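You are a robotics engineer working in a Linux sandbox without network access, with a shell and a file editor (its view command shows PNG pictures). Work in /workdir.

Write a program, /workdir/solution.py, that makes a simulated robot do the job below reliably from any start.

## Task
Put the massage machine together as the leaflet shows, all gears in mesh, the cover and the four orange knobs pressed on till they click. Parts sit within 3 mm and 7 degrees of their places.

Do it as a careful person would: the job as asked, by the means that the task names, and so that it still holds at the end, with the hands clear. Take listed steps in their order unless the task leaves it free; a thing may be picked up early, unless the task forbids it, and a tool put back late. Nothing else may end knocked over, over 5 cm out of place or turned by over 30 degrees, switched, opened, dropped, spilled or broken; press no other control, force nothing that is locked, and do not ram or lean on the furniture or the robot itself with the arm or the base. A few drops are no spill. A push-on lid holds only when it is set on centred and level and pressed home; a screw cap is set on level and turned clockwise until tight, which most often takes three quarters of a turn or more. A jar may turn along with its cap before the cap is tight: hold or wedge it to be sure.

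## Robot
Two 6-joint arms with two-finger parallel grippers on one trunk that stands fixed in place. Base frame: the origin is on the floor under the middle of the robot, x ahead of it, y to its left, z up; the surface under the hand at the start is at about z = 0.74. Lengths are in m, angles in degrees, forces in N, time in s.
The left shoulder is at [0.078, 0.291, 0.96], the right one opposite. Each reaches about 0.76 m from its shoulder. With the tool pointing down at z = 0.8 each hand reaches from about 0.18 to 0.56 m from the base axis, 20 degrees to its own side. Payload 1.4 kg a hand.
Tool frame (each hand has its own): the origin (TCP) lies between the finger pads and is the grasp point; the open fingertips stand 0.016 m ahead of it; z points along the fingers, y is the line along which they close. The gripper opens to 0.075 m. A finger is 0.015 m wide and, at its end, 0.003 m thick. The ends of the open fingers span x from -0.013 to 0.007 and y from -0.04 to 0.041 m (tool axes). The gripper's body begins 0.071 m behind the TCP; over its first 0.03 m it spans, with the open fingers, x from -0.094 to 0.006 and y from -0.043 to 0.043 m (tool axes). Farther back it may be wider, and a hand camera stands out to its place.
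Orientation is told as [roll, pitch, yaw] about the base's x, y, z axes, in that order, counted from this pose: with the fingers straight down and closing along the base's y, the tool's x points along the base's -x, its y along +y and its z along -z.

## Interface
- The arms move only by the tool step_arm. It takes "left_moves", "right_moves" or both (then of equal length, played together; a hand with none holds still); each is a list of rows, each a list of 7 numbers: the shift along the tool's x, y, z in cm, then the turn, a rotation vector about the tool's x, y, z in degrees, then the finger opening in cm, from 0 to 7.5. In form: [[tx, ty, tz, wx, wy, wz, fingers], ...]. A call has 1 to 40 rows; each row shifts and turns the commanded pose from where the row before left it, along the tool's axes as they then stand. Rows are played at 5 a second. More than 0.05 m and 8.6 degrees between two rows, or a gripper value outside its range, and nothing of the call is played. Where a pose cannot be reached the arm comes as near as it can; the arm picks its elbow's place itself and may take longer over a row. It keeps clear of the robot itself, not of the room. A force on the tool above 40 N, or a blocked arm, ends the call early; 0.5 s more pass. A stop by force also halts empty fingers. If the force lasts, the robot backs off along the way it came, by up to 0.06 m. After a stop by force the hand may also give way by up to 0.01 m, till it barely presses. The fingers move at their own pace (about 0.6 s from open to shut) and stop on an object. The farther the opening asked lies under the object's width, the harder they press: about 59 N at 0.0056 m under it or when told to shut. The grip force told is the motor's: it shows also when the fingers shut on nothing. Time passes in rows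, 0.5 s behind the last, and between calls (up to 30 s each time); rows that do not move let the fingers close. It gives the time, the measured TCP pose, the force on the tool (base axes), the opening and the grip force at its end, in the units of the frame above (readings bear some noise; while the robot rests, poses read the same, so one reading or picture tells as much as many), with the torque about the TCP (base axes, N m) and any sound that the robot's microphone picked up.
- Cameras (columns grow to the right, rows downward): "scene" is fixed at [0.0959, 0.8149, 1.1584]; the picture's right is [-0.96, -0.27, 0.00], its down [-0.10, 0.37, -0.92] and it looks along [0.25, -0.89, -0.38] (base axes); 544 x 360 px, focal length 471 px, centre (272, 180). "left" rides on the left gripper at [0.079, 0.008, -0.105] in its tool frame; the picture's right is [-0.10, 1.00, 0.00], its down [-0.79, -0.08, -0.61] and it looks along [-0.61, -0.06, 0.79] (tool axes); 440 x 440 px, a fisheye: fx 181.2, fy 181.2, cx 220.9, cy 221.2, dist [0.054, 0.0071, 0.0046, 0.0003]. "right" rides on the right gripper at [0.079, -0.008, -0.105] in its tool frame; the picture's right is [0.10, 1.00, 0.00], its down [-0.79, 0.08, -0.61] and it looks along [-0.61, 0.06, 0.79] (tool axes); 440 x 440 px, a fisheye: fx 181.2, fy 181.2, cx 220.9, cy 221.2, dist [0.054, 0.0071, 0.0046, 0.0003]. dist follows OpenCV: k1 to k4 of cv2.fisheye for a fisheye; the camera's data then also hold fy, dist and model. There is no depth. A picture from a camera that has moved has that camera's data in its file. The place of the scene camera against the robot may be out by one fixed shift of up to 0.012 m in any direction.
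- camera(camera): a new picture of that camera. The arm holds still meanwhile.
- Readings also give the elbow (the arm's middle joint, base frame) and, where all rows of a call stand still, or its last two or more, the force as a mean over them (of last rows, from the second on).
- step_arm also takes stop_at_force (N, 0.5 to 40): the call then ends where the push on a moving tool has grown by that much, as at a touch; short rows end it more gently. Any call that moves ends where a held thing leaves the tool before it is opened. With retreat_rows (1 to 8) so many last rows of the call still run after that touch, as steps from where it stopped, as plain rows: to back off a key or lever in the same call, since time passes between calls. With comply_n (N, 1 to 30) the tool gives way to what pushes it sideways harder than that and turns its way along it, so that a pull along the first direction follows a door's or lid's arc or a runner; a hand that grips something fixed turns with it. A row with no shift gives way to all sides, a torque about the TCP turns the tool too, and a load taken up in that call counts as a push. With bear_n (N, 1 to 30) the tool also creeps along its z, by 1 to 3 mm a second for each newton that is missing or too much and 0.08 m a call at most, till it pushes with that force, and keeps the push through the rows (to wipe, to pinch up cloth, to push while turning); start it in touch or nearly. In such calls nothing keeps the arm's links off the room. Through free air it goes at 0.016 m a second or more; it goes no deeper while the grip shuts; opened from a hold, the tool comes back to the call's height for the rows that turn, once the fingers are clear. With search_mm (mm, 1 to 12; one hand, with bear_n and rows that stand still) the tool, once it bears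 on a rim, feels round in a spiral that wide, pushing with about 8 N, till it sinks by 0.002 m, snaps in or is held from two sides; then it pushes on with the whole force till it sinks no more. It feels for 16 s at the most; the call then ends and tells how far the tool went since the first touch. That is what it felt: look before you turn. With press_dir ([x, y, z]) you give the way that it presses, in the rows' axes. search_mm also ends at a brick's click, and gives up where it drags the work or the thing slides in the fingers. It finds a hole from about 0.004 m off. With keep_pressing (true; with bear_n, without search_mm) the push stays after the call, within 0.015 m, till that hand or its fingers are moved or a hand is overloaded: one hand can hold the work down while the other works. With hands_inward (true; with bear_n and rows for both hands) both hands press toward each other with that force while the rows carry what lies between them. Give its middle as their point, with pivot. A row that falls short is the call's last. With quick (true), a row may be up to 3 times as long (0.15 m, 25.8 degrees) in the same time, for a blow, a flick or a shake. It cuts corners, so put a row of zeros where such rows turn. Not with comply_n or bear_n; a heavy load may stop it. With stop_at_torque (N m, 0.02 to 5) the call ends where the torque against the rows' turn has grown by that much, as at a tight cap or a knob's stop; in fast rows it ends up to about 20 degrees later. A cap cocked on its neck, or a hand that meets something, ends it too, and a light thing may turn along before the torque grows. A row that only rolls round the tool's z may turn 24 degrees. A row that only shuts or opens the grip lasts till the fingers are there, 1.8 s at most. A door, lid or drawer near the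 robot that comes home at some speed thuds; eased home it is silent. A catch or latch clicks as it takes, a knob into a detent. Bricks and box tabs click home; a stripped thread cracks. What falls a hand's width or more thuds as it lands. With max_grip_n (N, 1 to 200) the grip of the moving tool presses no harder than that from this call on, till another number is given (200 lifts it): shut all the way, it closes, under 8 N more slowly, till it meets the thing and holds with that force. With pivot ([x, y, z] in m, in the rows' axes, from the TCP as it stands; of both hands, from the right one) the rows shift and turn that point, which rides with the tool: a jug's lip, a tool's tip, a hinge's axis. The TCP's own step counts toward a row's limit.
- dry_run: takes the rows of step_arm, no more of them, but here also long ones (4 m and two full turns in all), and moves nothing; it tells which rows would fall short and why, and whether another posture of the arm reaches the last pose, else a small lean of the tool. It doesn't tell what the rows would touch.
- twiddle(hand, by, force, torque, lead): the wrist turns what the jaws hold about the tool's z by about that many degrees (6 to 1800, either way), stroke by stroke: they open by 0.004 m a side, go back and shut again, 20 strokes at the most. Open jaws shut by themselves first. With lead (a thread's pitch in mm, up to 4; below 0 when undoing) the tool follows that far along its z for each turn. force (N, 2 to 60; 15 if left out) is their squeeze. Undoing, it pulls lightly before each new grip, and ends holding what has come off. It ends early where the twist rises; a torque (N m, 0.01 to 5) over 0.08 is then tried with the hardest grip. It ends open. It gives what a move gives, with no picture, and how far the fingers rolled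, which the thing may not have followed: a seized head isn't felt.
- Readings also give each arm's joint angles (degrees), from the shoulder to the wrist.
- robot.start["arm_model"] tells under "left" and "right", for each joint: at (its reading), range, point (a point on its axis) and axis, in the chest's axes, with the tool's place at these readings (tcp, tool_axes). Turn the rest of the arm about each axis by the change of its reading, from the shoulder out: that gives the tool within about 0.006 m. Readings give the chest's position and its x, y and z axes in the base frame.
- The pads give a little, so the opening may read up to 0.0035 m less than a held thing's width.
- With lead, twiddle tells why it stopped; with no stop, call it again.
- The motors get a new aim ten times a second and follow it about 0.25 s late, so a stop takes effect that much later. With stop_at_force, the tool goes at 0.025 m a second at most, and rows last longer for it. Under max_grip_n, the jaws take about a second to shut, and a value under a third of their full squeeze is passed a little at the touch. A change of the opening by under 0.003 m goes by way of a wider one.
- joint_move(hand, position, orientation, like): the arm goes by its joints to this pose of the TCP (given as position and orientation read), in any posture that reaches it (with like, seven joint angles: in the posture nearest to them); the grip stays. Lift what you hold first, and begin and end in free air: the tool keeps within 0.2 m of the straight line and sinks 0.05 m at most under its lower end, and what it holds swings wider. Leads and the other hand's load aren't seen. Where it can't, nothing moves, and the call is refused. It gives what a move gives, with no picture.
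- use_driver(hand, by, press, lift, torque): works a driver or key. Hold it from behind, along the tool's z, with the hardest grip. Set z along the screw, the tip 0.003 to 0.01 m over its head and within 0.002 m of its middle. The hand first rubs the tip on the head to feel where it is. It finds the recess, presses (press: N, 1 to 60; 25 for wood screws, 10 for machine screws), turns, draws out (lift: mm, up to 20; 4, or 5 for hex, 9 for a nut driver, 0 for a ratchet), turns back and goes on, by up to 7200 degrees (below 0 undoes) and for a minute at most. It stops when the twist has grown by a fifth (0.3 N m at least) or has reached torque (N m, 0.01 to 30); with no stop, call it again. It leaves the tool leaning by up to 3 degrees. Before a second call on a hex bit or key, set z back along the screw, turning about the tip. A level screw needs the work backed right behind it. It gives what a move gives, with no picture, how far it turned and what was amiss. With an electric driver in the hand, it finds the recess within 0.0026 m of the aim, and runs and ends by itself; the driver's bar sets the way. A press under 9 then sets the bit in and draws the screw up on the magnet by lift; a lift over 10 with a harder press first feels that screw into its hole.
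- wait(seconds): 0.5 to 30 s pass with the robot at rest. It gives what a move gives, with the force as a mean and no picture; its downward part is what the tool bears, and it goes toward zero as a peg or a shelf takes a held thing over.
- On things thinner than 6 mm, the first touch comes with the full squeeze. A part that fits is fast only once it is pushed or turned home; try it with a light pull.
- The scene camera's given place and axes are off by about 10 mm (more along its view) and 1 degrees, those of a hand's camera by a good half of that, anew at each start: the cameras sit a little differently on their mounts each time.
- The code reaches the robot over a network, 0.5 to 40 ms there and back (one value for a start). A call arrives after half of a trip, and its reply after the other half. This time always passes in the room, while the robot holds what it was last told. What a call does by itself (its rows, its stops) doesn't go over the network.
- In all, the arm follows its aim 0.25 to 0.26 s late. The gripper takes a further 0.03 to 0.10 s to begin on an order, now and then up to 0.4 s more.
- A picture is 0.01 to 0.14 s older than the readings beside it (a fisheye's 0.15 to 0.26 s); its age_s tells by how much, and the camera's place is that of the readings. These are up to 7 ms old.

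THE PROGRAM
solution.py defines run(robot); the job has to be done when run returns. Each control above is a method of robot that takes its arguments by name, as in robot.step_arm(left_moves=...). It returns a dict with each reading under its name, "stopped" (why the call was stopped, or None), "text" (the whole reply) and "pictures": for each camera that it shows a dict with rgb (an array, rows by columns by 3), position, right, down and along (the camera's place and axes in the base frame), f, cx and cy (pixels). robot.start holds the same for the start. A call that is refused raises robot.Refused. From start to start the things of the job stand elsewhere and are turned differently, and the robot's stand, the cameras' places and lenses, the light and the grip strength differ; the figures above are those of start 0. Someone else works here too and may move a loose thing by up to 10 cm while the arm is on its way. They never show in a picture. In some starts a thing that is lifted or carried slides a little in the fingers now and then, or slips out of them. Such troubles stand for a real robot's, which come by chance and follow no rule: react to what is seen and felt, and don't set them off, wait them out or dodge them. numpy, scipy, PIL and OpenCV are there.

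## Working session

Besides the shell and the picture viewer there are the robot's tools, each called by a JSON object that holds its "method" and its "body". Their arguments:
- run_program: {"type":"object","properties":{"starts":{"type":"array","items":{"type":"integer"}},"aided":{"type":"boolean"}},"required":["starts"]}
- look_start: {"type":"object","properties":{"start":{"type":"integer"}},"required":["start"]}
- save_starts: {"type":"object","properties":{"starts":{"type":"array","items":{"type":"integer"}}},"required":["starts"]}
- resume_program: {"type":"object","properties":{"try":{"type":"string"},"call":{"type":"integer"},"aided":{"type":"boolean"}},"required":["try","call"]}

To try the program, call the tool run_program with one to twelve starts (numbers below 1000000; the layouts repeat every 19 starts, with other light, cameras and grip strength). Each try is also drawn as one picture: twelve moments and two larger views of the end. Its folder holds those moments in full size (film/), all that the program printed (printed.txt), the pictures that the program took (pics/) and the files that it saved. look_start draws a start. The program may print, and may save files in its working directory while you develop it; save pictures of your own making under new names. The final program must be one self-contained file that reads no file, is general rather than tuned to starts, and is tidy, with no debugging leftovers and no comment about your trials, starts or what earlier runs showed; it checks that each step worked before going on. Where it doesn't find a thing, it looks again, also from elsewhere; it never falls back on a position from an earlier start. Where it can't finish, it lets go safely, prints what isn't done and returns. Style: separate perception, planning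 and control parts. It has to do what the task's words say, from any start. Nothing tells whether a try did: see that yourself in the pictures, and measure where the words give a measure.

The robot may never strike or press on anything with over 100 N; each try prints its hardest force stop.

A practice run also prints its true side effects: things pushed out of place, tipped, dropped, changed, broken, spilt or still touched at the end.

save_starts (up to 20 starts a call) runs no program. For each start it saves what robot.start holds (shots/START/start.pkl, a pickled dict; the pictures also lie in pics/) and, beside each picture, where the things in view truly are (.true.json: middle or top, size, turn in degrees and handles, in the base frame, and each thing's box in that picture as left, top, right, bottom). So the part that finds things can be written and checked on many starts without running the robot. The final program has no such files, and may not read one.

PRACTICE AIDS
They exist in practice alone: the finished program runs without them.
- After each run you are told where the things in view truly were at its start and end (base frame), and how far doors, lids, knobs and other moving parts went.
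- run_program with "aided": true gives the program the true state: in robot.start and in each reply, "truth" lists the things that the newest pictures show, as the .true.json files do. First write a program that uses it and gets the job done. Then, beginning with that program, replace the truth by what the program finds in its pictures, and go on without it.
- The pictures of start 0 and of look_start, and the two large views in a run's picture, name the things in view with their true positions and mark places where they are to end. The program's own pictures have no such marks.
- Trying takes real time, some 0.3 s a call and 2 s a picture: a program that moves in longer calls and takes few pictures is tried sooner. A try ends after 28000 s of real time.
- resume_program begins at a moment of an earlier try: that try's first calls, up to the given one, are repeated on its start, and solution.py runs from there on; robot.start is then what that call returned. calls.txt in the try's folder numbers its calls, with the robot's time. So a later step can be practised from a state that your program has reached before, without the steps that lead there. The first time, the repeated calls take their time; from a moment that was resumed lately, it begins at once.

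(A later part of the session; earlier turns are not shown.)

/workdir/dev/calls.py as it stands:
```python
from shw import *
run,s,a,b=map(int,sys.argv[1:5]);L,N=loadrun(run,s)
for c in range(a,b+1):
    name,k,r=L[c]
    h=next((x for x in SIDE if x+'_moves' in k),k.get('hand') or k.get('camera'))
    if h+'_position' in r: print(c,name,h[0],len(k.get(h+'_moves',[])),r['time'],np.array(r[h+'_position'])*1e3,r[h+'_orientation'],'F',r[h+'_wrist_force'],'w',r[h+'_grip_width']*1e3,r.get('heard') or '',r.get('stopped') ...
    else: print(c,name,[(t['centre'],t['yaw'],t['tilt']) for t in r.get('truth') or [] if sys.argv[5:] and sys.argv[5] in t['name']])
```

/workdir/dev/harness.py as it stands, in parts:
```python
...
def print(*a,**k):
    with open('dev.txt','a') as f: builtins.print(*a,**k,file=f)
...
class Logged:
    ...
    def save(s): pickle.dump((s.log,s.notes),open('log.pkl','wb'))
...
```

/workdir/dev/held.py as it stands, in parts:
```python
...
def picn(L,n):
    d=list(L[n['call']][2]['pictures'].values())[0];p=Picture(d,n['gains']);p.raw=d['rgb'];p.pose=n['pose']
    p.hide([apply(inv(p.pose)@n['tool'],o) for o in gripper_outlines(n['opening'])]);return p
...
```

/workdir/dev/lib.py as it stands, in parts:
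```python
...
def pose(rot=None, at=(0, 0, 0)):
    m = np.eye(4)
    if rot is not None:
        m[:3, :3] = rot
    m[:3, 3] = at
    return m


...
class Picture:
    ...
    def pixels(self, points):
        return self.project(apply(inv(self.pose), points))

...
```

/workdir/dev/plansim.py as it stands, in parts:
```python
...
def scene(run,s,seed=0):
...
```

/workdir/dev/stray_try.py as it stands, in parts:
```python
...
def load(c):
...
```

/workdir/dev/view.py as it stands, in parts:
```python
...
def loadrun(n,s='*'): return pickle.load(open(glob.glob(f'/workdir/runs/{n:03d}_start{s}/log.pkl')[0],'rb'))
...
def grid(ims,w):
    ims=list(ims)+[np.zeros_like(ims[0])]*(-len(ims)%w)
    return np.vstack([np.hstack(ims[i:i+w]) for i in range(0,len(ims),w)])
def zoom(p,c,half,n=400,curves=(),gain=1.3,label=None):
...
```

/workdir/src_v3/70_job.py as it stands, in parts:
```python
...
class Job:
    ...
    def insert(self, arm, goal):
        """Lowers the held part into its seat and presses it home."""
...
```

```bash
cd /workdir; python dev/sum.py 39 2>&1 | cut -c1-260 | head -120; grep -h -E "SLIDE|slid:|PICK housing|no forced" runs/039_start*/dev.txt | cut -c1-200 | head -80
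```

```text
0:  houR0*: batR0w:l [the battery is not between the fingers.]l [the battery is no longer in its place.] batR20:b? motR10:b? idlL0:b? idlR50*: idlR0:b? driL0:b? driL20:gb? houR0*: covR0:nn!b disL0:b? disL0:b? knoL0:bp! knoL10:bp! knoR0:bp! houR10*: knoL-8:lg!b
1:  houL0*: batR30w:b? motL0:b? idlL0:b? idlR40*: idlL10:b?l driL20:b? driR30:b? houR0*: covR10:nn!b disL0:b? disL20:b? knoL0:bp! knoL10:!b knoR10:bp! houL10*:l [the knob is no longer in its place.]l [the knob is no longer in its place.]l [the knob is no longe
2:  houR0*: batR0:<#54{'stopped': 'stopped in row 2 (right hand): the held thing left the to>?? motR40*:lg motR10:b? idlL20:bwb? idlR30:bw? driL20:b? driR30*: driR0:b? houR0*: covR10:nn!b disL20:b? disL20*: disR0:b? knoR10:bp! knoR20:bp! knoR10:bwbp! houR20*: 
4:  houR0*: batR30*: batR0w:b? motR20:b? idlL10:b? idlR20:gb? driL10:b? driR30*:g driR0:b? houR0*: covR10:nn!b disL0:b? disL10:b? knoL0:bp! knoL0:bp! knoL0:bp! houL10*: knoL20:bp!
8:  houR0*: batR0w:b? motR0:b? idlR0:b? idlL10:b? driL0:b? driR0:b? houR0*: covR0:nn!b disR0:b? disL0:b? knoL0:bp! knoR0:!b knoR-8:lgbp! houR0*: knoR-8:lgbp!
10:  houL0*: batR0w:bwb? motR30:gb? idlR0:b? idlL10:b? driL20:b?l driR30:b? houR0*: covR0:nnbwbbnb!w disL0:b? disL20:b? knoL10:bp! knoL0:!b knoR10:bp! houR10*: knoL20:bp!
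11:  houR0*: batR50*: [the right hand cannot reach there.] batR50*: batR20w:bwbw? motR30:gb? idlR20:b? idlL20:b? driL30:b? driR30:b? houR0*: covR10:nnb!w disR20:b? disL0*: disR0:b? knoR10:bp! knoL0:!b knoR10:bp! houR20*: knoR30:gbwb!w
13:  houR0*: batR0w:b? motL20:b? idlR0:b? idlR20:b? driR0:b? driL10:b? houL0*: covR0:nn!b disL0:b? disL10:b? knoL0:bp! knoL0:lgbp! knoL10:bp! houL10*: knoR10:bp!
15:  houR0*: batR0w:b? motR30:b? idlL10:b? idlR30:b? driR20:b? driL30:b? houR0*: covR10:nnb!b disL10:b? disL30:b? knoR10:bp! knoL10:bnp! knoR0:bp! houR10*: knoR20:bp!
147:  batR20w:b? motL10:b? idlL30:b? idlR20:b? driL0:b? driL30:b? covR10:nn!b disL0:b? disL0:<#224{'stopped': 'stopped in row 7 (left hand): the held thing left the too> [a part slipped out of the left hand.] disL0:b? knoL0:bp! knoL0:!b knoL0:bp! knoL10:bp!
#29 t47 PICK housing right lean 0 heading 0 width 2.5 cost 1.3 via table
SLIDE by [34.8  9.3] at (108.75, 0) from [354.1  43.3] -89.9
  #40 slid: off stop [ 1.8 -8.7  0.   0.   0.   3.2]
#232 t388 PICK housing right lean 0 heading 3 width 2.5 cost 1.3 via table
SLIDE by [-33.7 -26.2] at (108.75, 0) from [380.1  51.1] -86.6
  #243 slid: off stop [-3.8 15.   0.   0.   0.  -2.3]
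#391 t605 PICK housing right lean 10 heading -2 width 21 cost 6.3 via table
SLIDE by [-0.5 33. ] at (0, -38) from [362.2  28.8] -92.2
  #402 slid: off stop [13.1 -0.8  0.   0.   0.  -1.9]
#30 t78 PICK housing left lean 0 heading -89 width 2.5 cost 1.3 via table
SLIDE by [-25.5 -25.5] at (0, -73.75) from [453.1  20.3] -89.3
  #41 slid: off stop [-6.4  1.5  0.   0.   0.   1.8]
#195 t319 PICK housing right lean 0 heading 92 width 2.5 cost 2.3 via table
SLIDE by [31.3  1.6] at (0, -73.75) from [429.5   0.1] -87.6
  #206 slid: off stop [ 2.  -4.9  0.   0.   0.  -0.4]
#348 t527 PICK housing left lean 10 heading 0 width 21 cost 6.3 via table
SLIDE by [15.5 27.4] at (0, -38) from [456.1   0.6] -89.8
  #361 slid: off stop [-10.4   5.2   0.    0.    0.    0.8]
#30 t78 PICK housing left lean 0 heading 0 width 2.5 cost 1.3 via table
SLIDE by [34.8 -9.3] at (-108.75, 0) from [404.4 -10.9] -90.0
  #41 slid: off stop [-0.4 -7.9  0.   0.   0.  -2.8]
#202 t289 PICK housing right lean 0 heading -3 width 2.5 cost 2.0 via table
SLIDE by [-17.8 -25.7] at (108.75, 0) from [431.5 -19.9] -92.6
  #213 slid: off stop [-3.3  4.8  0.   0.   0.  -2.6]
#372 t533 PICK housing right lean 10 heading -3 width 21 cost 4.3 via table
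SLIDE by [-32.6  23.2] at (0, 38) from [418.5 -41.7] -92.6
  #385 slid: off stop [ 0.6 10.   0.   0.   0.  -1.1]
#29 t46 PICK housing right lean 0 heading 89 width 2.5 cost 1.3 via table
SLIDE by [25.5 25.5] at (0, -73.75) from [447.6 -52.1] -90.8
  #40 slid: off stop [ 5.8 -3.8  0.   0.   0.  -1.1]
#223 t351 PICK housing right lean 0 heading -2 width 2.5 cost 2.0 via table
SLIDE by [ 13.1 -29.7] at (108.75, 0) from [469.2 -31.8] -91.8
  #234 slid: off stop [-4.7 -6.5  0.   0.   0.   1.7]
#402 t629 PICK housing right lean 20 heading 1 width 21 cost 5.2 via table
SLIDE by [-19.9 -15.7] at (0, 38) from [475.2 -55. ] -89.2
  #413 slid: off stop [-4.9  4.1  0.   0.   0.   1.1]
#29 t45 PICK housing right lean 0 heading 90 width 2.5 cost 1.3 via table
SLIDE by [34.8  9.3] at (0, -73.75) from [366.9  -7.5] -90.1
  #42 slid: off stop [ 3.1 -6.   0.   0.   0.  -0.9]
#183 t269 PICK housing left lean 0 heading -1 width 2.5 cost 1.3 via table
SLIDE by [-36.4  11.6] at (-108.75, 0) from [395.7  -0.6] -90.9
  #194 slid: off stop [ 0.7 16.2  0.   0.   0.   2.8]
#340 t479 PICK housing left lean 10 heading 3 width 21 cost 6.3 via table
SLIDE by [ 10.5 -25.1] at (0, -38) from [375.    9.9] -87.4
  #352 slid: off stop [-6.  -2.8  0.   0.   0.   1.2]
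#29 t46 PICK housing right lean 0 heading -1 width 2.5 cost 2.0 via table
SLIDE by [-25.5  25.5] at (108.75, 0) from [455.5 -69. ] -90.7
  #40 slid: off stop [ 2.4  3.   0.   0.   0.  -0.7]
#181 t269 PICK housing right lean 0 heading -1 width 2.5 cost 2.0 via table
SLIDE by [30.4 -4.6] at (108.75, 0) from [432.8 -46. ] -91.4
  #195 slid: off stop [  1.4 -10.3   0.    0.    0.    4.1]
#352 t530 PICK housing right lean 10 heading 3 width 21 cost 6.3 via table
SLIDE by [-16.2 -26. ] at (0, -38) from [453.3 -50.7] -86.7
  #364 slid: off stop [-7.1  8.   0.   0.   0.   2.7]
#29 t46 PICK housing right lean 0 heading 0 width 2.5 cost 1.3 via table
SLIDE by [  9.3 -34.8] at (108.75, 0) from [459.6 -47.4] -89.9
  #41 slid: off stop [-4.7 -1.3  0.   0.   0.   0.4]
#233 t378 PICK housing right lean 0 heading 0 width 2.5 cost 2.0 via table
SLIDE by [10.7 22.7] at (108.75, 0) from [467.3 -77.7] -89.5
  #244 slid: off stop [ 5.3 -1.5  0.   0.   0.   1.2]
#415 t655 PICK housing right lean 20 heading 1 width 21 cost 5.2 via table
SLIDE by [-25.6  32. ] at (0, 38) from [477.5 -60.8] -89.0
  #426 slid: off stop [ 0.8  4.4  0.   0.   0.  -0.6]
#29 t45 PICK housing right lean 0 heading 1 width 2.5 cost 2.0 via table
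SLIDE by [ 25.5 -25.5] at (108.75, 0) from [414.6  41.6] -89.3
  #40 slid: off stop [-0.  -4.4  0.   0.   0.   1.4]
#215 t347 PICK housing right lean 0 heading 2 width 2.5 cost 2.0 via table
SLIDE by [-39.4  17.6] at (108.75, 0) from [435.6  16.3] -87.9
  #226 slid: off stop [ 4.  11.9  0.   0.   0.  -2.7]
#370 t546 PICK housing left lean 10 heading -2 width 21 cost 6.3 via table
SLIDE by [ 31.4 -13.1] at (0, -38) from [408.6  29.2] -91.8
  #382 slid: off stop [ 2.1 -5.2  0.   0.   0.  -2.5]
#29 t44 PICK housing right lean 0 heading -1 width 2.5 cost 2.0 via table
SLIDE by [34.8 -9.3] at (108.75, 0) from [315.2 -65. ] -90.8
  #40 slid: off stop [ 1.4 -7.5  0.   0.   0.   2.2]
#176 t257 PICK housing right lean 0 heading 1 width 2.5 cost 2.0 via table
SLIDE by [-1.9 35.5] at (108.75, 0) from [342.5 -75.1] -88.6
  #187 slid: off stop [ 4.5 -2.5  0.   0.   0.   0.9]
#335 t456 PICK housing right lean 0 heading -0 width 21 cost 4.0 via table
SLIDE by [ 11.3 -30.6] at (0, 38) from [338.7 -43.8] -90.1
```

```bash
cd /workdir; awk '/t527 PICK/,0' runs/039_start1/dev.txt | cut -c1-260 | head -70; cat runs/039_start1/printed.txt | tail; ls runs/039_start1 runs/039_start1/film
```

```text
#348 t527 PICK housing left lean 10 heading 0 width 21 cost 6.3 via table
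SLIDE by [15.5 27.4] at (0, -38) from [456.1   0.6] -89.8
  #351 trim [ 0.6  0.1 -0.8] -> [ 0.6  0.1 -0.8] [ 0.  -0.3 -0.2] n 0
  #352 trim [-0.2  0.  -0.1] -> [-0.2  0.  -0.1] [-0.1  0.2 -0. ] n 0
  #352 at grasp [ 0.1 -0. ] z -0.1
  #361 slid: off stop [-10.4   5.2   0.    0.    0.    0.8]
  #364 loose False [578.6  74.5] 0 true-est None
Trying again, because the knob is no longer in its place.
stock [('kno', 582, 71)] housing [477.   37.9] -88 missing []
  #395 loose False [582.4  71.5] 0 true-est None
Trying again, because the knob is no longer in its place.
stock [('kno', 581, 72)] housing [477.1  37.8] -88 missing []
  #426 loose False [581.4  71.6] 0 true-est None
Trying again, because the knob is no longer in its place.
stock [('kno', 582, 71)] housing [477.1  37.9] -88 missing []
  #457 loose False [582.2  71.2] 0 true-est None
Trying again, because the knob is no longer in its place.
stock [('kno', 580, 72)] housing [477.1  37.8] -88 missing []
  #488 loose False [579.8  72.3] 0 true-est None
Stopped, because the knob is no longer in its place. Not in place: knob.
runs/039_start1:
calls.txt
dev.txt
film
film.png
log.pkl
pics
printed.txt
solution.py

runs/039_start1/film:
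00_0s.png
01_24s.png
02_89s.png
03_117s.png
04_146s.png
05_184s.png
06_257s.png
07_324s.png
08_410s.png
09_505s.png
10_707s.png
11_799s.png
```

View /workdir/runs/039_start1/film.png

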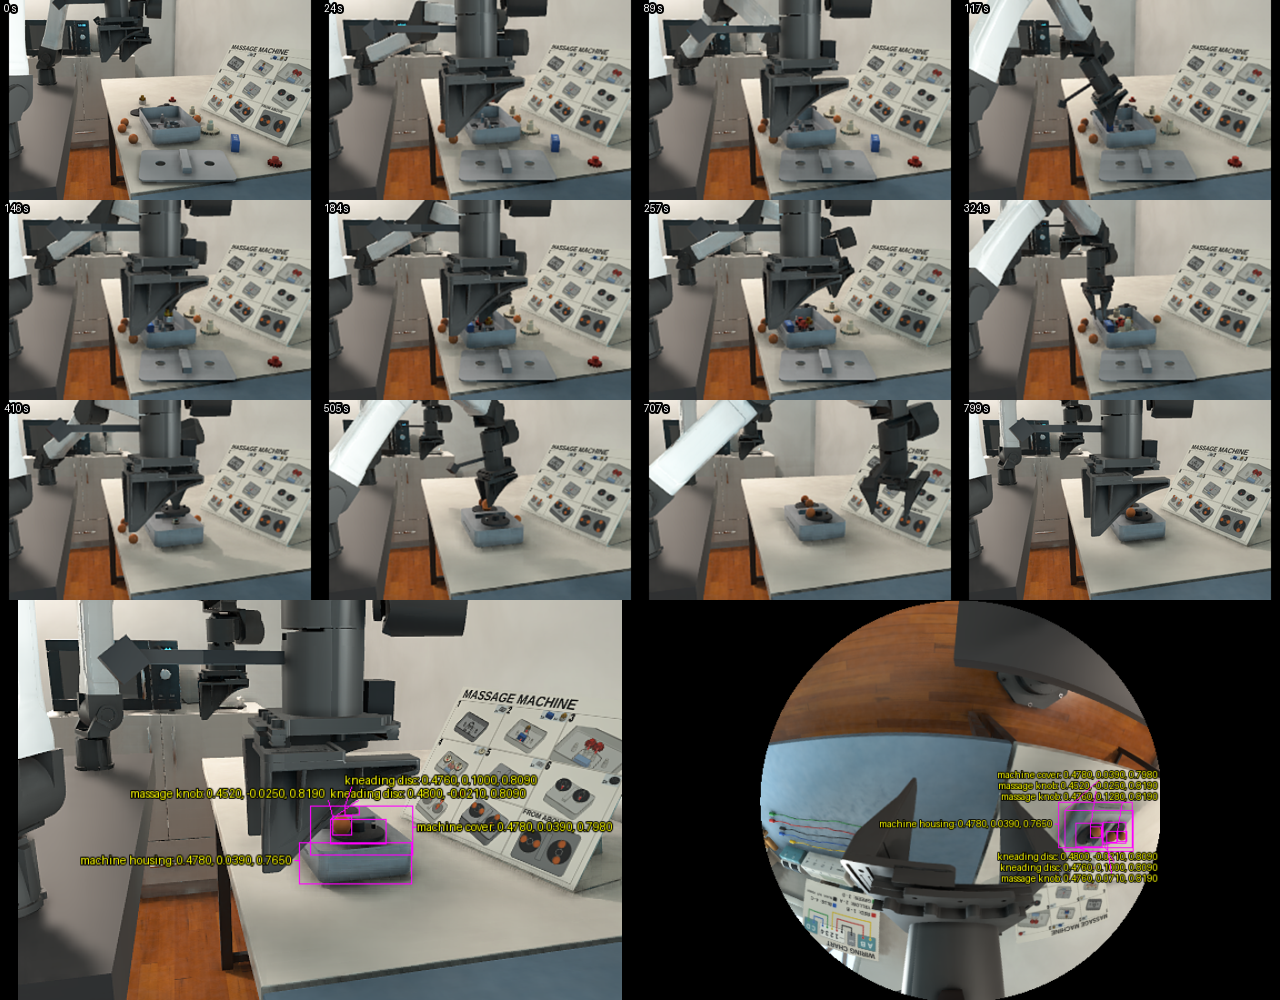

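```bash
cd /workdir; cat dev/shw.py | head -60; python dev/calls.py 39 1 361 366 2>&1 | cut -c1-220 | head -20; cd dev; python calls.py 39 1 361 366 2>&1 | cut -c1-220 | head; ls ../runs/039_start1/pics | sed -n 1,5p; ls ../runs/039_start1/pics | wc -l
```

```text
from view import *
from held import picn,KN
def show(run,s,calls,kind,half=45,n_=330):
    L,N=loadrun(run,s);ims=[]
    for c in calls:
        n=[n for n in N if n['call']==c][0]
        p=picn(L,n)
        cands=[pl for k,pl in n['loose'] if k==kind.name]
        pl=min(cands,key=lambda pl:np.linalg.norm(pl[:3,3]-n['tool'][:3,3]))
        f=kind.fit(p,pl,ON_TABLE)
        cur=[]
        for P in (f.place,):
            seen=inv(p.pose)@P; X=apply(seen,kind.solid(inv(seen)[:3,3])[0]);cur.append(X[p.shows(p.project(X))])
        ims.append(zoom(p,p.pixels(pl[:3,3]+(0,0,10)),half,n_,cur,label=f'{s} #{c} n{f.count} {f.score:.2f}'))
    return ims
361 camera []
362 dry_run []
363 step_arm l 14 556.0 [577.1  63.3 815.6] [-2.9, -23.3, 3.2] F [-9.5, 4.2, -1.0] w 48.5  
364 camera []
365 camera []
366 camera []
361 camera []
362 dry_run []
363 step_arm l 14 556.0 [577.1  63.3 815.6] [-2.9, -23.3, 3.2] F [-9.5, 4.2, -1.0] w 48.5  
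364 camera []
365 camera []
366 camera []
000_left.json
000_left.png
000_right.json
000_right.png
000_scene.json
336
```

```bash
cd /workdir/dev; cat view.py | head -80; cat held.py | head -30; cat > ../tmp/v1.py <<'E'
import sys;sys.path.insert(0,'/workdir/dev')
from shw import *
L,N=loadrun(39,1)
ims=[]
for c in (364,395):
    n=[n for n in N if n['call']==c][0];p=picn(L,n)
    ims.append(L[c][2]['pictures']['left']['rgb'] if 0 else p.rgb if hasattr(p,'rgb') else None)
    print([a for a in vars(p)])
E
python ../tmp/v1.py
```

```text
import sys;sys.path.insert(0,'/workdir/dev')
from lib import *
import pickle,glob
from PIL import Image
np.set_printoptions(precision=2,suppress=True,linewidth=200)
def loadrun(n,s='*'): return pickle.load(open(glob.glob(f'/workdir/runs/{n:03d}_start{s}/log.pkl')[0],'rb'))
def pic(L,i,pose=None):
    d=list(L[i][2]['pictures'].values())[0];p=Picture(d);p.raw=d['rgb']
    if pose is not None: p.pose=pose
    return p
def save(a,f='/workdir/tmp/a.png'): Image.fromarray(np.clip(a,0,255).astype(np.uint8)).save(f)
def crop(p,target,half,n=400,up=None):
    z=np.array(target)-p.pose[:3,3];z=unit(z)
    y=-np.array(up,float) if up is not None else p.pose[:3,1]
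    x=unit(np.cross(y,z));y=np.cross(z,x)
    u=np.linspace(-half,half,n);U,V=np.meshgrid(u,u)
    uv=p.pixels(np.array(target)+U[...,None]*x+V[...,None]*y).astype(np.float32)
    return cv2.remap(p.raw,uv,None,cv2.INTER_CUBIC)
def grid(ims,w):
    ims=list(ims)+[np.zeros_like(ims[0])]*(-len(ims)%w)
    return np.vstack([np.hstack(ims[i:i+w]) for i in range(0,len(ims),w)])
def zoom(p,c,half,n=400,curves=(),gain=1.3,label=None):
    "raw pixel crop around pixel c with curves (camera-frame points) drawn"
    k=n/(2*half);A=np.array([[k,0,n/2-k*c[0]],[0,k,n/2-k*c[1]]])
    im=np.clip(cv2.warpAffine(p.raw,A,(n,n),flags=cv2.INTER_CUBIC)*float(gain),0,255).astype(np.uint8)
    for X,col in zip(curves,[(0,255,0),(255,0,255),(0,255,255),(255,255,0)]*9):
        for u in p.project(X)*k+A[:,2]:
            if np.all(np.abs(u)<5000): cv2.circle(im,tuple(np.rint(u*16).astype(int)),12,col,-1,cv2.LINE_AA,4)
    if label: cv2.putText(im,str(label),(3,14),0,.45,(255,255,0),1,cv2.LINE_AA)
    return im
from view import *
import lib
KN={k.name:k for k in KINDS[::-1]};KN["fallen"]=FALLEN
WORD={'battery':'battery','motor':'motor','idler':'idler','drive gear':'drive','cover':'cover','disc':'disc','knob':'knob'}
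def picn(L,n):
    d=list(L[n['call']][2]['pictures'].values())[0];p=Picture(d,n['gains']);p.raw=d['rgb'];p.pose=n['pose']
    p.hide([apply(inv(p.pose)@n['tool'],o) for o in gripper_outlines(n['opening'])]);return p
def true_in_housing(r,name,near):
    T=r.get('truth') or [];H=[t for t in T if 'housing' in t['name']]
    if not H: return None
    H=flat(H[0]['centre'][0]*1e3,H[0]['centre'][1]*1e3,H[0]['yaw']*DEG)
    C=[apply(inv(H),np.array(t['centre'])*1e3)-(0,0,t['size'][2]*500) for t in T if WORD[name] in t['name']]
    C=[c for c in C if np.linalg.norm(c-near)<10]
    return C[0] if C else None
def held_cases(runs):
    for f in runs:
        L,N=pickle.load(open(f+'/log.pkl','rb'))
        for n in N:
            if n['kind']=='look' and n['load'] and n['seen']:
                name,place=n['load'];m=inv(n['housing'])@n['tool']@place
                t=true_in_housing(L[n['call']][2],name,m[:3,3])
                if t is not None:
                    m=m.copy();m[:3,3]=t;p=picn(L,n);yield f,n,name,p,inv(p.pose)@n['housing']@m
['told', 'pose', 'focal', 'dist', 'centre', 'rgb', 'size', 'inside', 'usable', 'raw']
['told', 'pose', 'focal', 'dist', 'centre', 'rgb', 'size', 'inside', 'usable', 'raw']
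```

```bash
cd /workdir/dev; cat > ../tmp/v1.py <<'E'
import sys;sys.path.insert(0,'/workdir/dev')
from shw import *
L,N=loadrun(39,1)
ims=[]
for c in (364,395,426):
    n=[n for n in N if n['call']==c][0];p=picn(L,n)
    print(p.pose[:3,3], n['tool'][:3,3])
    ims.append(zoom(p,p.pixels(np.array([581,73,755.])),80,400))
save(grid(ims,3))
E
python ../tmp/v1.py
```

```text
[463.91  81.34 874.77] [572.1   70.07 808.7 ]
[467.73  82.8  884.77] [576.83  71.61 820.27]
[467.54  82.84 881.89] [576.72  71.79 817.42]
```

View /workdir/tmp/a.png

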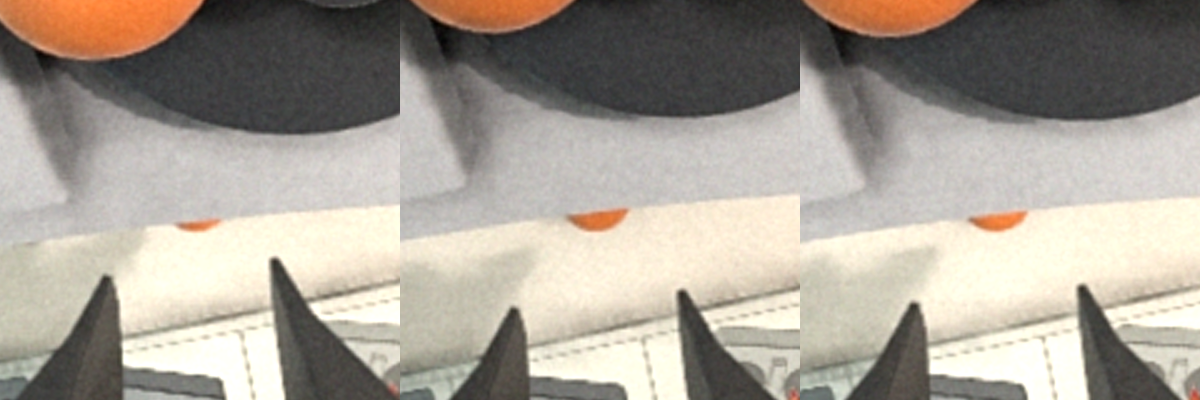

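```bash
cd /workdir; ls start0/pics shots | head -30; python - <<'E'
import json,glob
f=sorted(glob.glob('/workdir/shots/*/pics/*scene.true.json')+glob.glob('/workdir/shots/*/*scene*.true.json'))[0]
d=json.load(open(f));print(f);print(json.dumps(d)[:2500])
E
sed -n 1,140p src/35_finding.py
```

```text
shots:
0
1
10
11
12
13
14
15
16
17
18
2
3
4
5
6
7
8
9

start0/pics:
000_left.json
000_left.png
000_right.json
000_right.png
000_scene.json
000_scene.png
/workdir/shots/0/pics/000_scene.true.json
{"time_s": 0.0, "things": [{"name": "machine housing", "centre": [0.361, 0.04, 0.765], "size": [0.22, 0.15, 0.05], "yaw": -90.0, "tilt": 0, "foot_top_z": [0.74, 0.79], "box": [200, 167, 308, 244]}, {"name": "gear motor", "centre": [0.522, -0.121, 0.76], "size": [0.032, 0.032, 0.04], "yaw": 42.0, "tilt": 0, "foot_top_z": [0.74, 0.78], "box": [208, 158, 222, 178]}, {"name": "battery pack", "centre": [0.498, -0.191, 0.757], "size": [0.052, 0.022, 0.034], "yaw": 132.0, "tilt": 0, "foot_top_z": [0.74, 0.774], "box": [227, 149, 243, 169]}, {"name": "idler gear", "centre": [0.561, 0.234, 0.75], "size": [0.034, 0.034, 0.021], "yaw": -72.0, "tilt": 0, "foot_top_z": [0.74, 0.761], "box": [99, 237, 121, 256]}, {"name": "drive gear", "centre": [0.439, 0.347, 0.761], "size": [0.064, 0.064, 0.042], "yaw": -103.0, "tilt": 0, "foot_top_z": [0.74, 0.782], "box": [114, 275, 162, 318]}, {"name": "kneading disc", "centre": [0.424, 0.213, 0.751], "size": [0.086, 0.086, 0.022], "yaw": -93.0, "tilt": 0, "foot_top_z": [0.74, 0.762], "box": [163, 238, 216, 270]}, {"name": "idler gear", "centre": [0.688, -0.163, 0.75], "size": [0.034, 0.034, 0.021], "yaw": -63.0, "tilt": 0, "foot_top_z": [0.74, 0.761]}, {"name": "drive gear", "centre": [0.517, 0.023, 0.761], "size": [0.064, 0.064, 0.042], "yaw": -70.0, "tilt":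 0, "foot_top_z": [0.74, 0.782], "box": [174, 181, 205, 208]}, {"name": "kneading disc", "centre": [0.294, 0.31, 0.751], "size": [0.086, 0.086, 0.022], "yaw": 76.0, "tilt": 0, "foot_top_z": [0.74, 0.762], "box": [213, 283, 276, 325]}, {"name": "massage knob", "centre": [0.233, 0.223, 0.753], "size": [0.029, 0.029, 0.027], "yaw": 96.0, "tilt": 0, "foot_top_z": [0.74, 0.767], "box": [292, 260, 312, 280]}, {"name": "massage knob", "centre": [0.247, 0.153, 0.753], "size": [0.029, 0.029, 0.027], "yaw": 87.0, "tilt": 0, "foot_top_z": [0.74, 0.767], "box": [295, 236, 312, 255]}, {"name": "massage knob", "centre": [0.216, -0.078, 0.753], "size": [0.029, 0.029, 0.027], "yaw": 108.0, "tilt": 0, "foot_top_z": [0.74, 0.767], "box": [336, 185, 350, 199]}, {"name": "massage knob", "centre": [0.428, -0.14, 0.753], "size": [0.029, 0.029, 0.027], "yaw": 3.0, "tilt": 0, "foot_top_z": [0.74, 0.767]}, {"name": "machine cover", "centre": [0.303, -0.236, 0.752], "size": [0.22, 0.15, 0.025], "yaw": 100.0, "tilt": 0, "foot_top_z": [0.74, 0.765], "box": [285, 148, 351, 184]}, {"name": "machine leaflet", "centre": [0.71, 0.09, 0.873], "size": [0.42, 0.193, 0.265], "yaw": -92.0, "tilt": 0, "foot_top_z":
# ----------------------------------------------------------------------------
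# Perception: finding the loose parts and the leaflet
# ----------------------------------------------------------------------------
MAP_CELL = 2.0
ON_TABLE = (8, 8, 1.5, 0.008, 0.008, 0.3)  # doubt about the place of a part that stands on the table
TILTS = [nudge((0, 0, 0, *axis, 0)) for axis in ((0, 0), *circle(0.28, count=6))]


class TopView:
    """A picture redrawn on a level grid of points, in logarithms of colour."""

    def __init__(self, picture, points):
        pixels, steepness = picture.pixels(points), picture.steepness(points)
        self.shown = (picture.shows(pixels) & (steepness > 0.4)).astype(np.float32)
        self.weight = cv2.blur(self.shown, (11, 11)) ** 2 * steepness ** 4
        self.colour = np.log(np.maximum(picture.sample(pixels), 0) + 8)
        self.grey = self.colour.mean(-1)

    def ring_mean(self, values, inner, outer, waves=0):
        """Mean of the values on a ring round each cell, or the size of a wave that runs round the ring."""
        steps = np.arange(-np.ceil(outer / MAP_CELL), np.ceil(outer / MAP_CELL) + 1) * MAP_CELL
        offsets = steps + 1j * steps[:, None]
        ring = ((np.abs(offsets) >= inner) & (np.abs(offsets) <= outer)) * np.exp(1j * waves * np.angle(offsets))

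        def total(image, kernel):
            return cv2.filter2D(image.astype(np.float32), -1, kernel, borderType=cv2.BORDER_CONSTANT)

        covered = np.maximum(total(self.shown, np.abs(ring)), 0.6 * np.abs(ring).sum())
        mean = total(values * self.shown, ring.real) / covered
        return np.hypot(mean, total(values * self.shown, ring.imag) / covered) if waves else mean


def by_colour(red, blue, width, inner, outer, gain=1):
    def spot(view):
        tint = view.colour[..., ::2] - view.colour[..., 1:2]
        alike = np.exp(-0.5 * ((tint - (red, blue)) ** 2).sum(-1) / width ** 2)
        return gain * (view.ring_mean(alike, 0, inner) - view.ring_mean(alike, outer, outer + 6))
    return spot


def by_darkness(view):
    blurred = cv2.GaussianBlur(view.grey, (0, 0), 1)
    darker = np.clip((cv2.dilate(blurred * view.shown, np.ones((41, 41))) - view.grey - 0.35) / 0.4, 0, 1)
    tint = np.abs(view.colour[..., 0] - view.colour[..., 2])
    return view.ring_mean(darker * (tint < 0.35), 12, 40) - view.ring_mean(darker, 48, 54)


def by_teeth(view):
    fine = np.clip(view.grey - cv2.GaussianBlur(view.grey, (0, 0), 2), -0.12, 0.12)
    return 65 * view.ring_mean(fine, 27, 32, 24)


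@dataclasses.dataclass(eq=False)
class Kind:
    """A sort of part, and how it is found. A part that has fallen over is another kind of the same name."""

    name: str
    count: int
    solid: Solid
    period: float  # it looks the same after a turn by this much
    spot: object  # marks it in a top view ...
    level: float  # ... that is drawn at this height over its foot
    shrink: float  # by this share it looks smaller than its solid
    usual: float  # this share of its edges shows in a fair picture
    turns: tuple = (0,)  # its turn is sought from these degrees first ...
    fine_turns: tuple = (0,)  # ... and from these once its place is known

    def match(self, fit):
        return fit.share(least=40) / self.usual

    def fit(self, picture, place, spread, size_doubt=0.04, passes=NARROW):
        """Fits the shape near a place in the base frame; `size_doubt` tells how well its size gives its distance."""
        ray = np.r_[apply(inv(place), picture.pose[:3, 3]) - (0, 0, self.level), 0, 0, 0]
        prior, doubt = inv(picture.pose) @ place @ nudge(-self.shrink * ray), covariance(spread)
        loose = doubt + np.outer(ray, ray) * size_doubt ** 2
        fit = fit_edges(picture, prior, self.solid, loose, passes)
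        fit.place = place @ nudge(doubt @ np.linalg.solve(loose, change(prior, fit.seen)))
        return fit

    def agreement(self, pictures, place):
        """How well the shape at this place matches all the pictures together."""
        fits = [self.fit(picture, place, (3, 3, 1, 0.006, 0.006, 0.08)) for picture in pictures]
        return sum(fit.found.sum() for fit in fits) / max(sum(fit.count for fit in fits), 40) / self.usual

    def seek(self, picture, place):
        """Fits the shape in any turn, near a place and on its plane."""
        rough, plane = WIDE if len(self.turns) > 6 else NARROW, place
        for moves, passes in (([pose(rot_z(a * DEG)) for a in self.turns], rough),
                              ([shift(*at) for at in ((0, 0), *circle(9, count=6))], rough),
                              ([pose(rot_z(a * DEG)) for a in self.fine_turns], NARROW)):
            fits = [self.fit(picture, laid_on(plane, place) @ move, ON_TABLE, passes=passes) for move in moves]
            fit = max(fits, key=lambda f: f.score)
            place = fit.place
        return fit

    def fit_all(self, pictures, place, spread, passes):
        """The place near this one that suits several pictures best; their own places are a little in doubt."""
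        doubt, slop = doubt_at(shift(z=self.level), spread), covariance((1, 1, 1, 0.01, 0.01, 0.01))
        info, pull = 0.1 * np.linalg.inv(doubt), np.zeros(6)
        for fit in (self.fit(picture, place, doubt, 0.01, passes) for picture in pictures):
            weight = np.linalg.solve(np.eye(6) + fit.info @ slop, fit.info) * fit.score ** 2
            info, pull = info + weight, pull + weight @ change(place, fit.place)
        return place @ nudge(np.linalg.solve(info, pull))

    def seek_askew(self, pictures, place):
        """Fits the shape in any turn and tilt, near a place at any height."""
        turns, fine_turns = ([pose(rot_z(a * DEG)) for a in angles] for angles in (self.turns, self.fine_turns))
        tilts = [shift(z=self.level) @ tilt @ shift(z=-self.level) for tilt in TILTS]
        rough = WIDEST if self is COVER else WIDE
        for moves, passes in ((turns, rough), (tilts, rough), ([np.eye(4)], rough), (fine_turns, NARROW)):
            places = [self.fit_all(pictures, place @ move, (8, 8, 8, 0.15, 0.15, 0.2), passes) for move in moves]
            places = [self.fit_all(pictures, place, (3, 3, 3, 0.07, 0.07, 0.1), NARROW) for place in places]
            place = max(places, key=lambda place: self.agreement(pictures, place) - 0.3 * tilt_of(place))
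        return place

    def best_views(self, pictures, place):
        """The pictures, those that show this place best first."""
        def merit(picture):
            shown = picture.shows(picture.pixels(apply(place, self.solid.base))).mean()
            return shown * picture.steepness(place[:3, 3]) ** 2 / np.linalg.norm((picture.pose - place)[:3, 3])

        return sorted(pictures, key=merit, reverse=True)


BATTERY = Kind("battery", 1, Solid(Prism(oblong(25.6, 10.6, 0, (10, 22)), 0.3, 33.6, COOL)),
               period=180 * DEG, spot=by_colour(-0.44, 0.5, 0.2, 28, 44, 2), level=20, shrink=0.016, usual=0.78,
               turns=tuple(range(-90, 90, 15)))
MOTOR = Kind("motor", 1, Solid(Prism(circle(16, count=48), 0, 18.5),
                               Prism(cog(10, 10, 14.4, 2.1, 0.95), 19, 29, WARM, sides=False),
                               Prism(circle(7, count=24), 29, 39.7, WARM)),
             period=36 * DEG, spot=by_colour(0.3, -1.1, 0.33, 8, 24), level=27, shrink=0.032, usual=0.65,
             turns=(-12, 0, 12))
FALLEN = Kind("motor", 1, Lying(Solid(Prism(circle(16), 0, 18.5, GREY), Prism(circle(13.5), 19, 29, WARM, WARM),
                                      Prism(circle(7, count=16), 29, 39.7, WARM, NONE)), 27),
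              period=360 * DEG, spot=by_colour(0.3, -1.1, 0.33, 8, 24, 2), level=16, shrink=0.02, usual=0.58,
              turns=tuple(range(0, 360, 20)))
IDLER = Kind("idler", 2, Solid(Prism(cog(12, 12.6, 17, 2.1, 1.3), 0, 8, RED, sides=False),
                               Prism(circle(8.1, count=24), 8, 20, RED)),
             period=30 * DEG, spot=by_colour(0.95, -0.13, 0.28, 11, 24), level=10, shrink=0.023, usual=0.63,
             turns=(-10, 0, 10))
```

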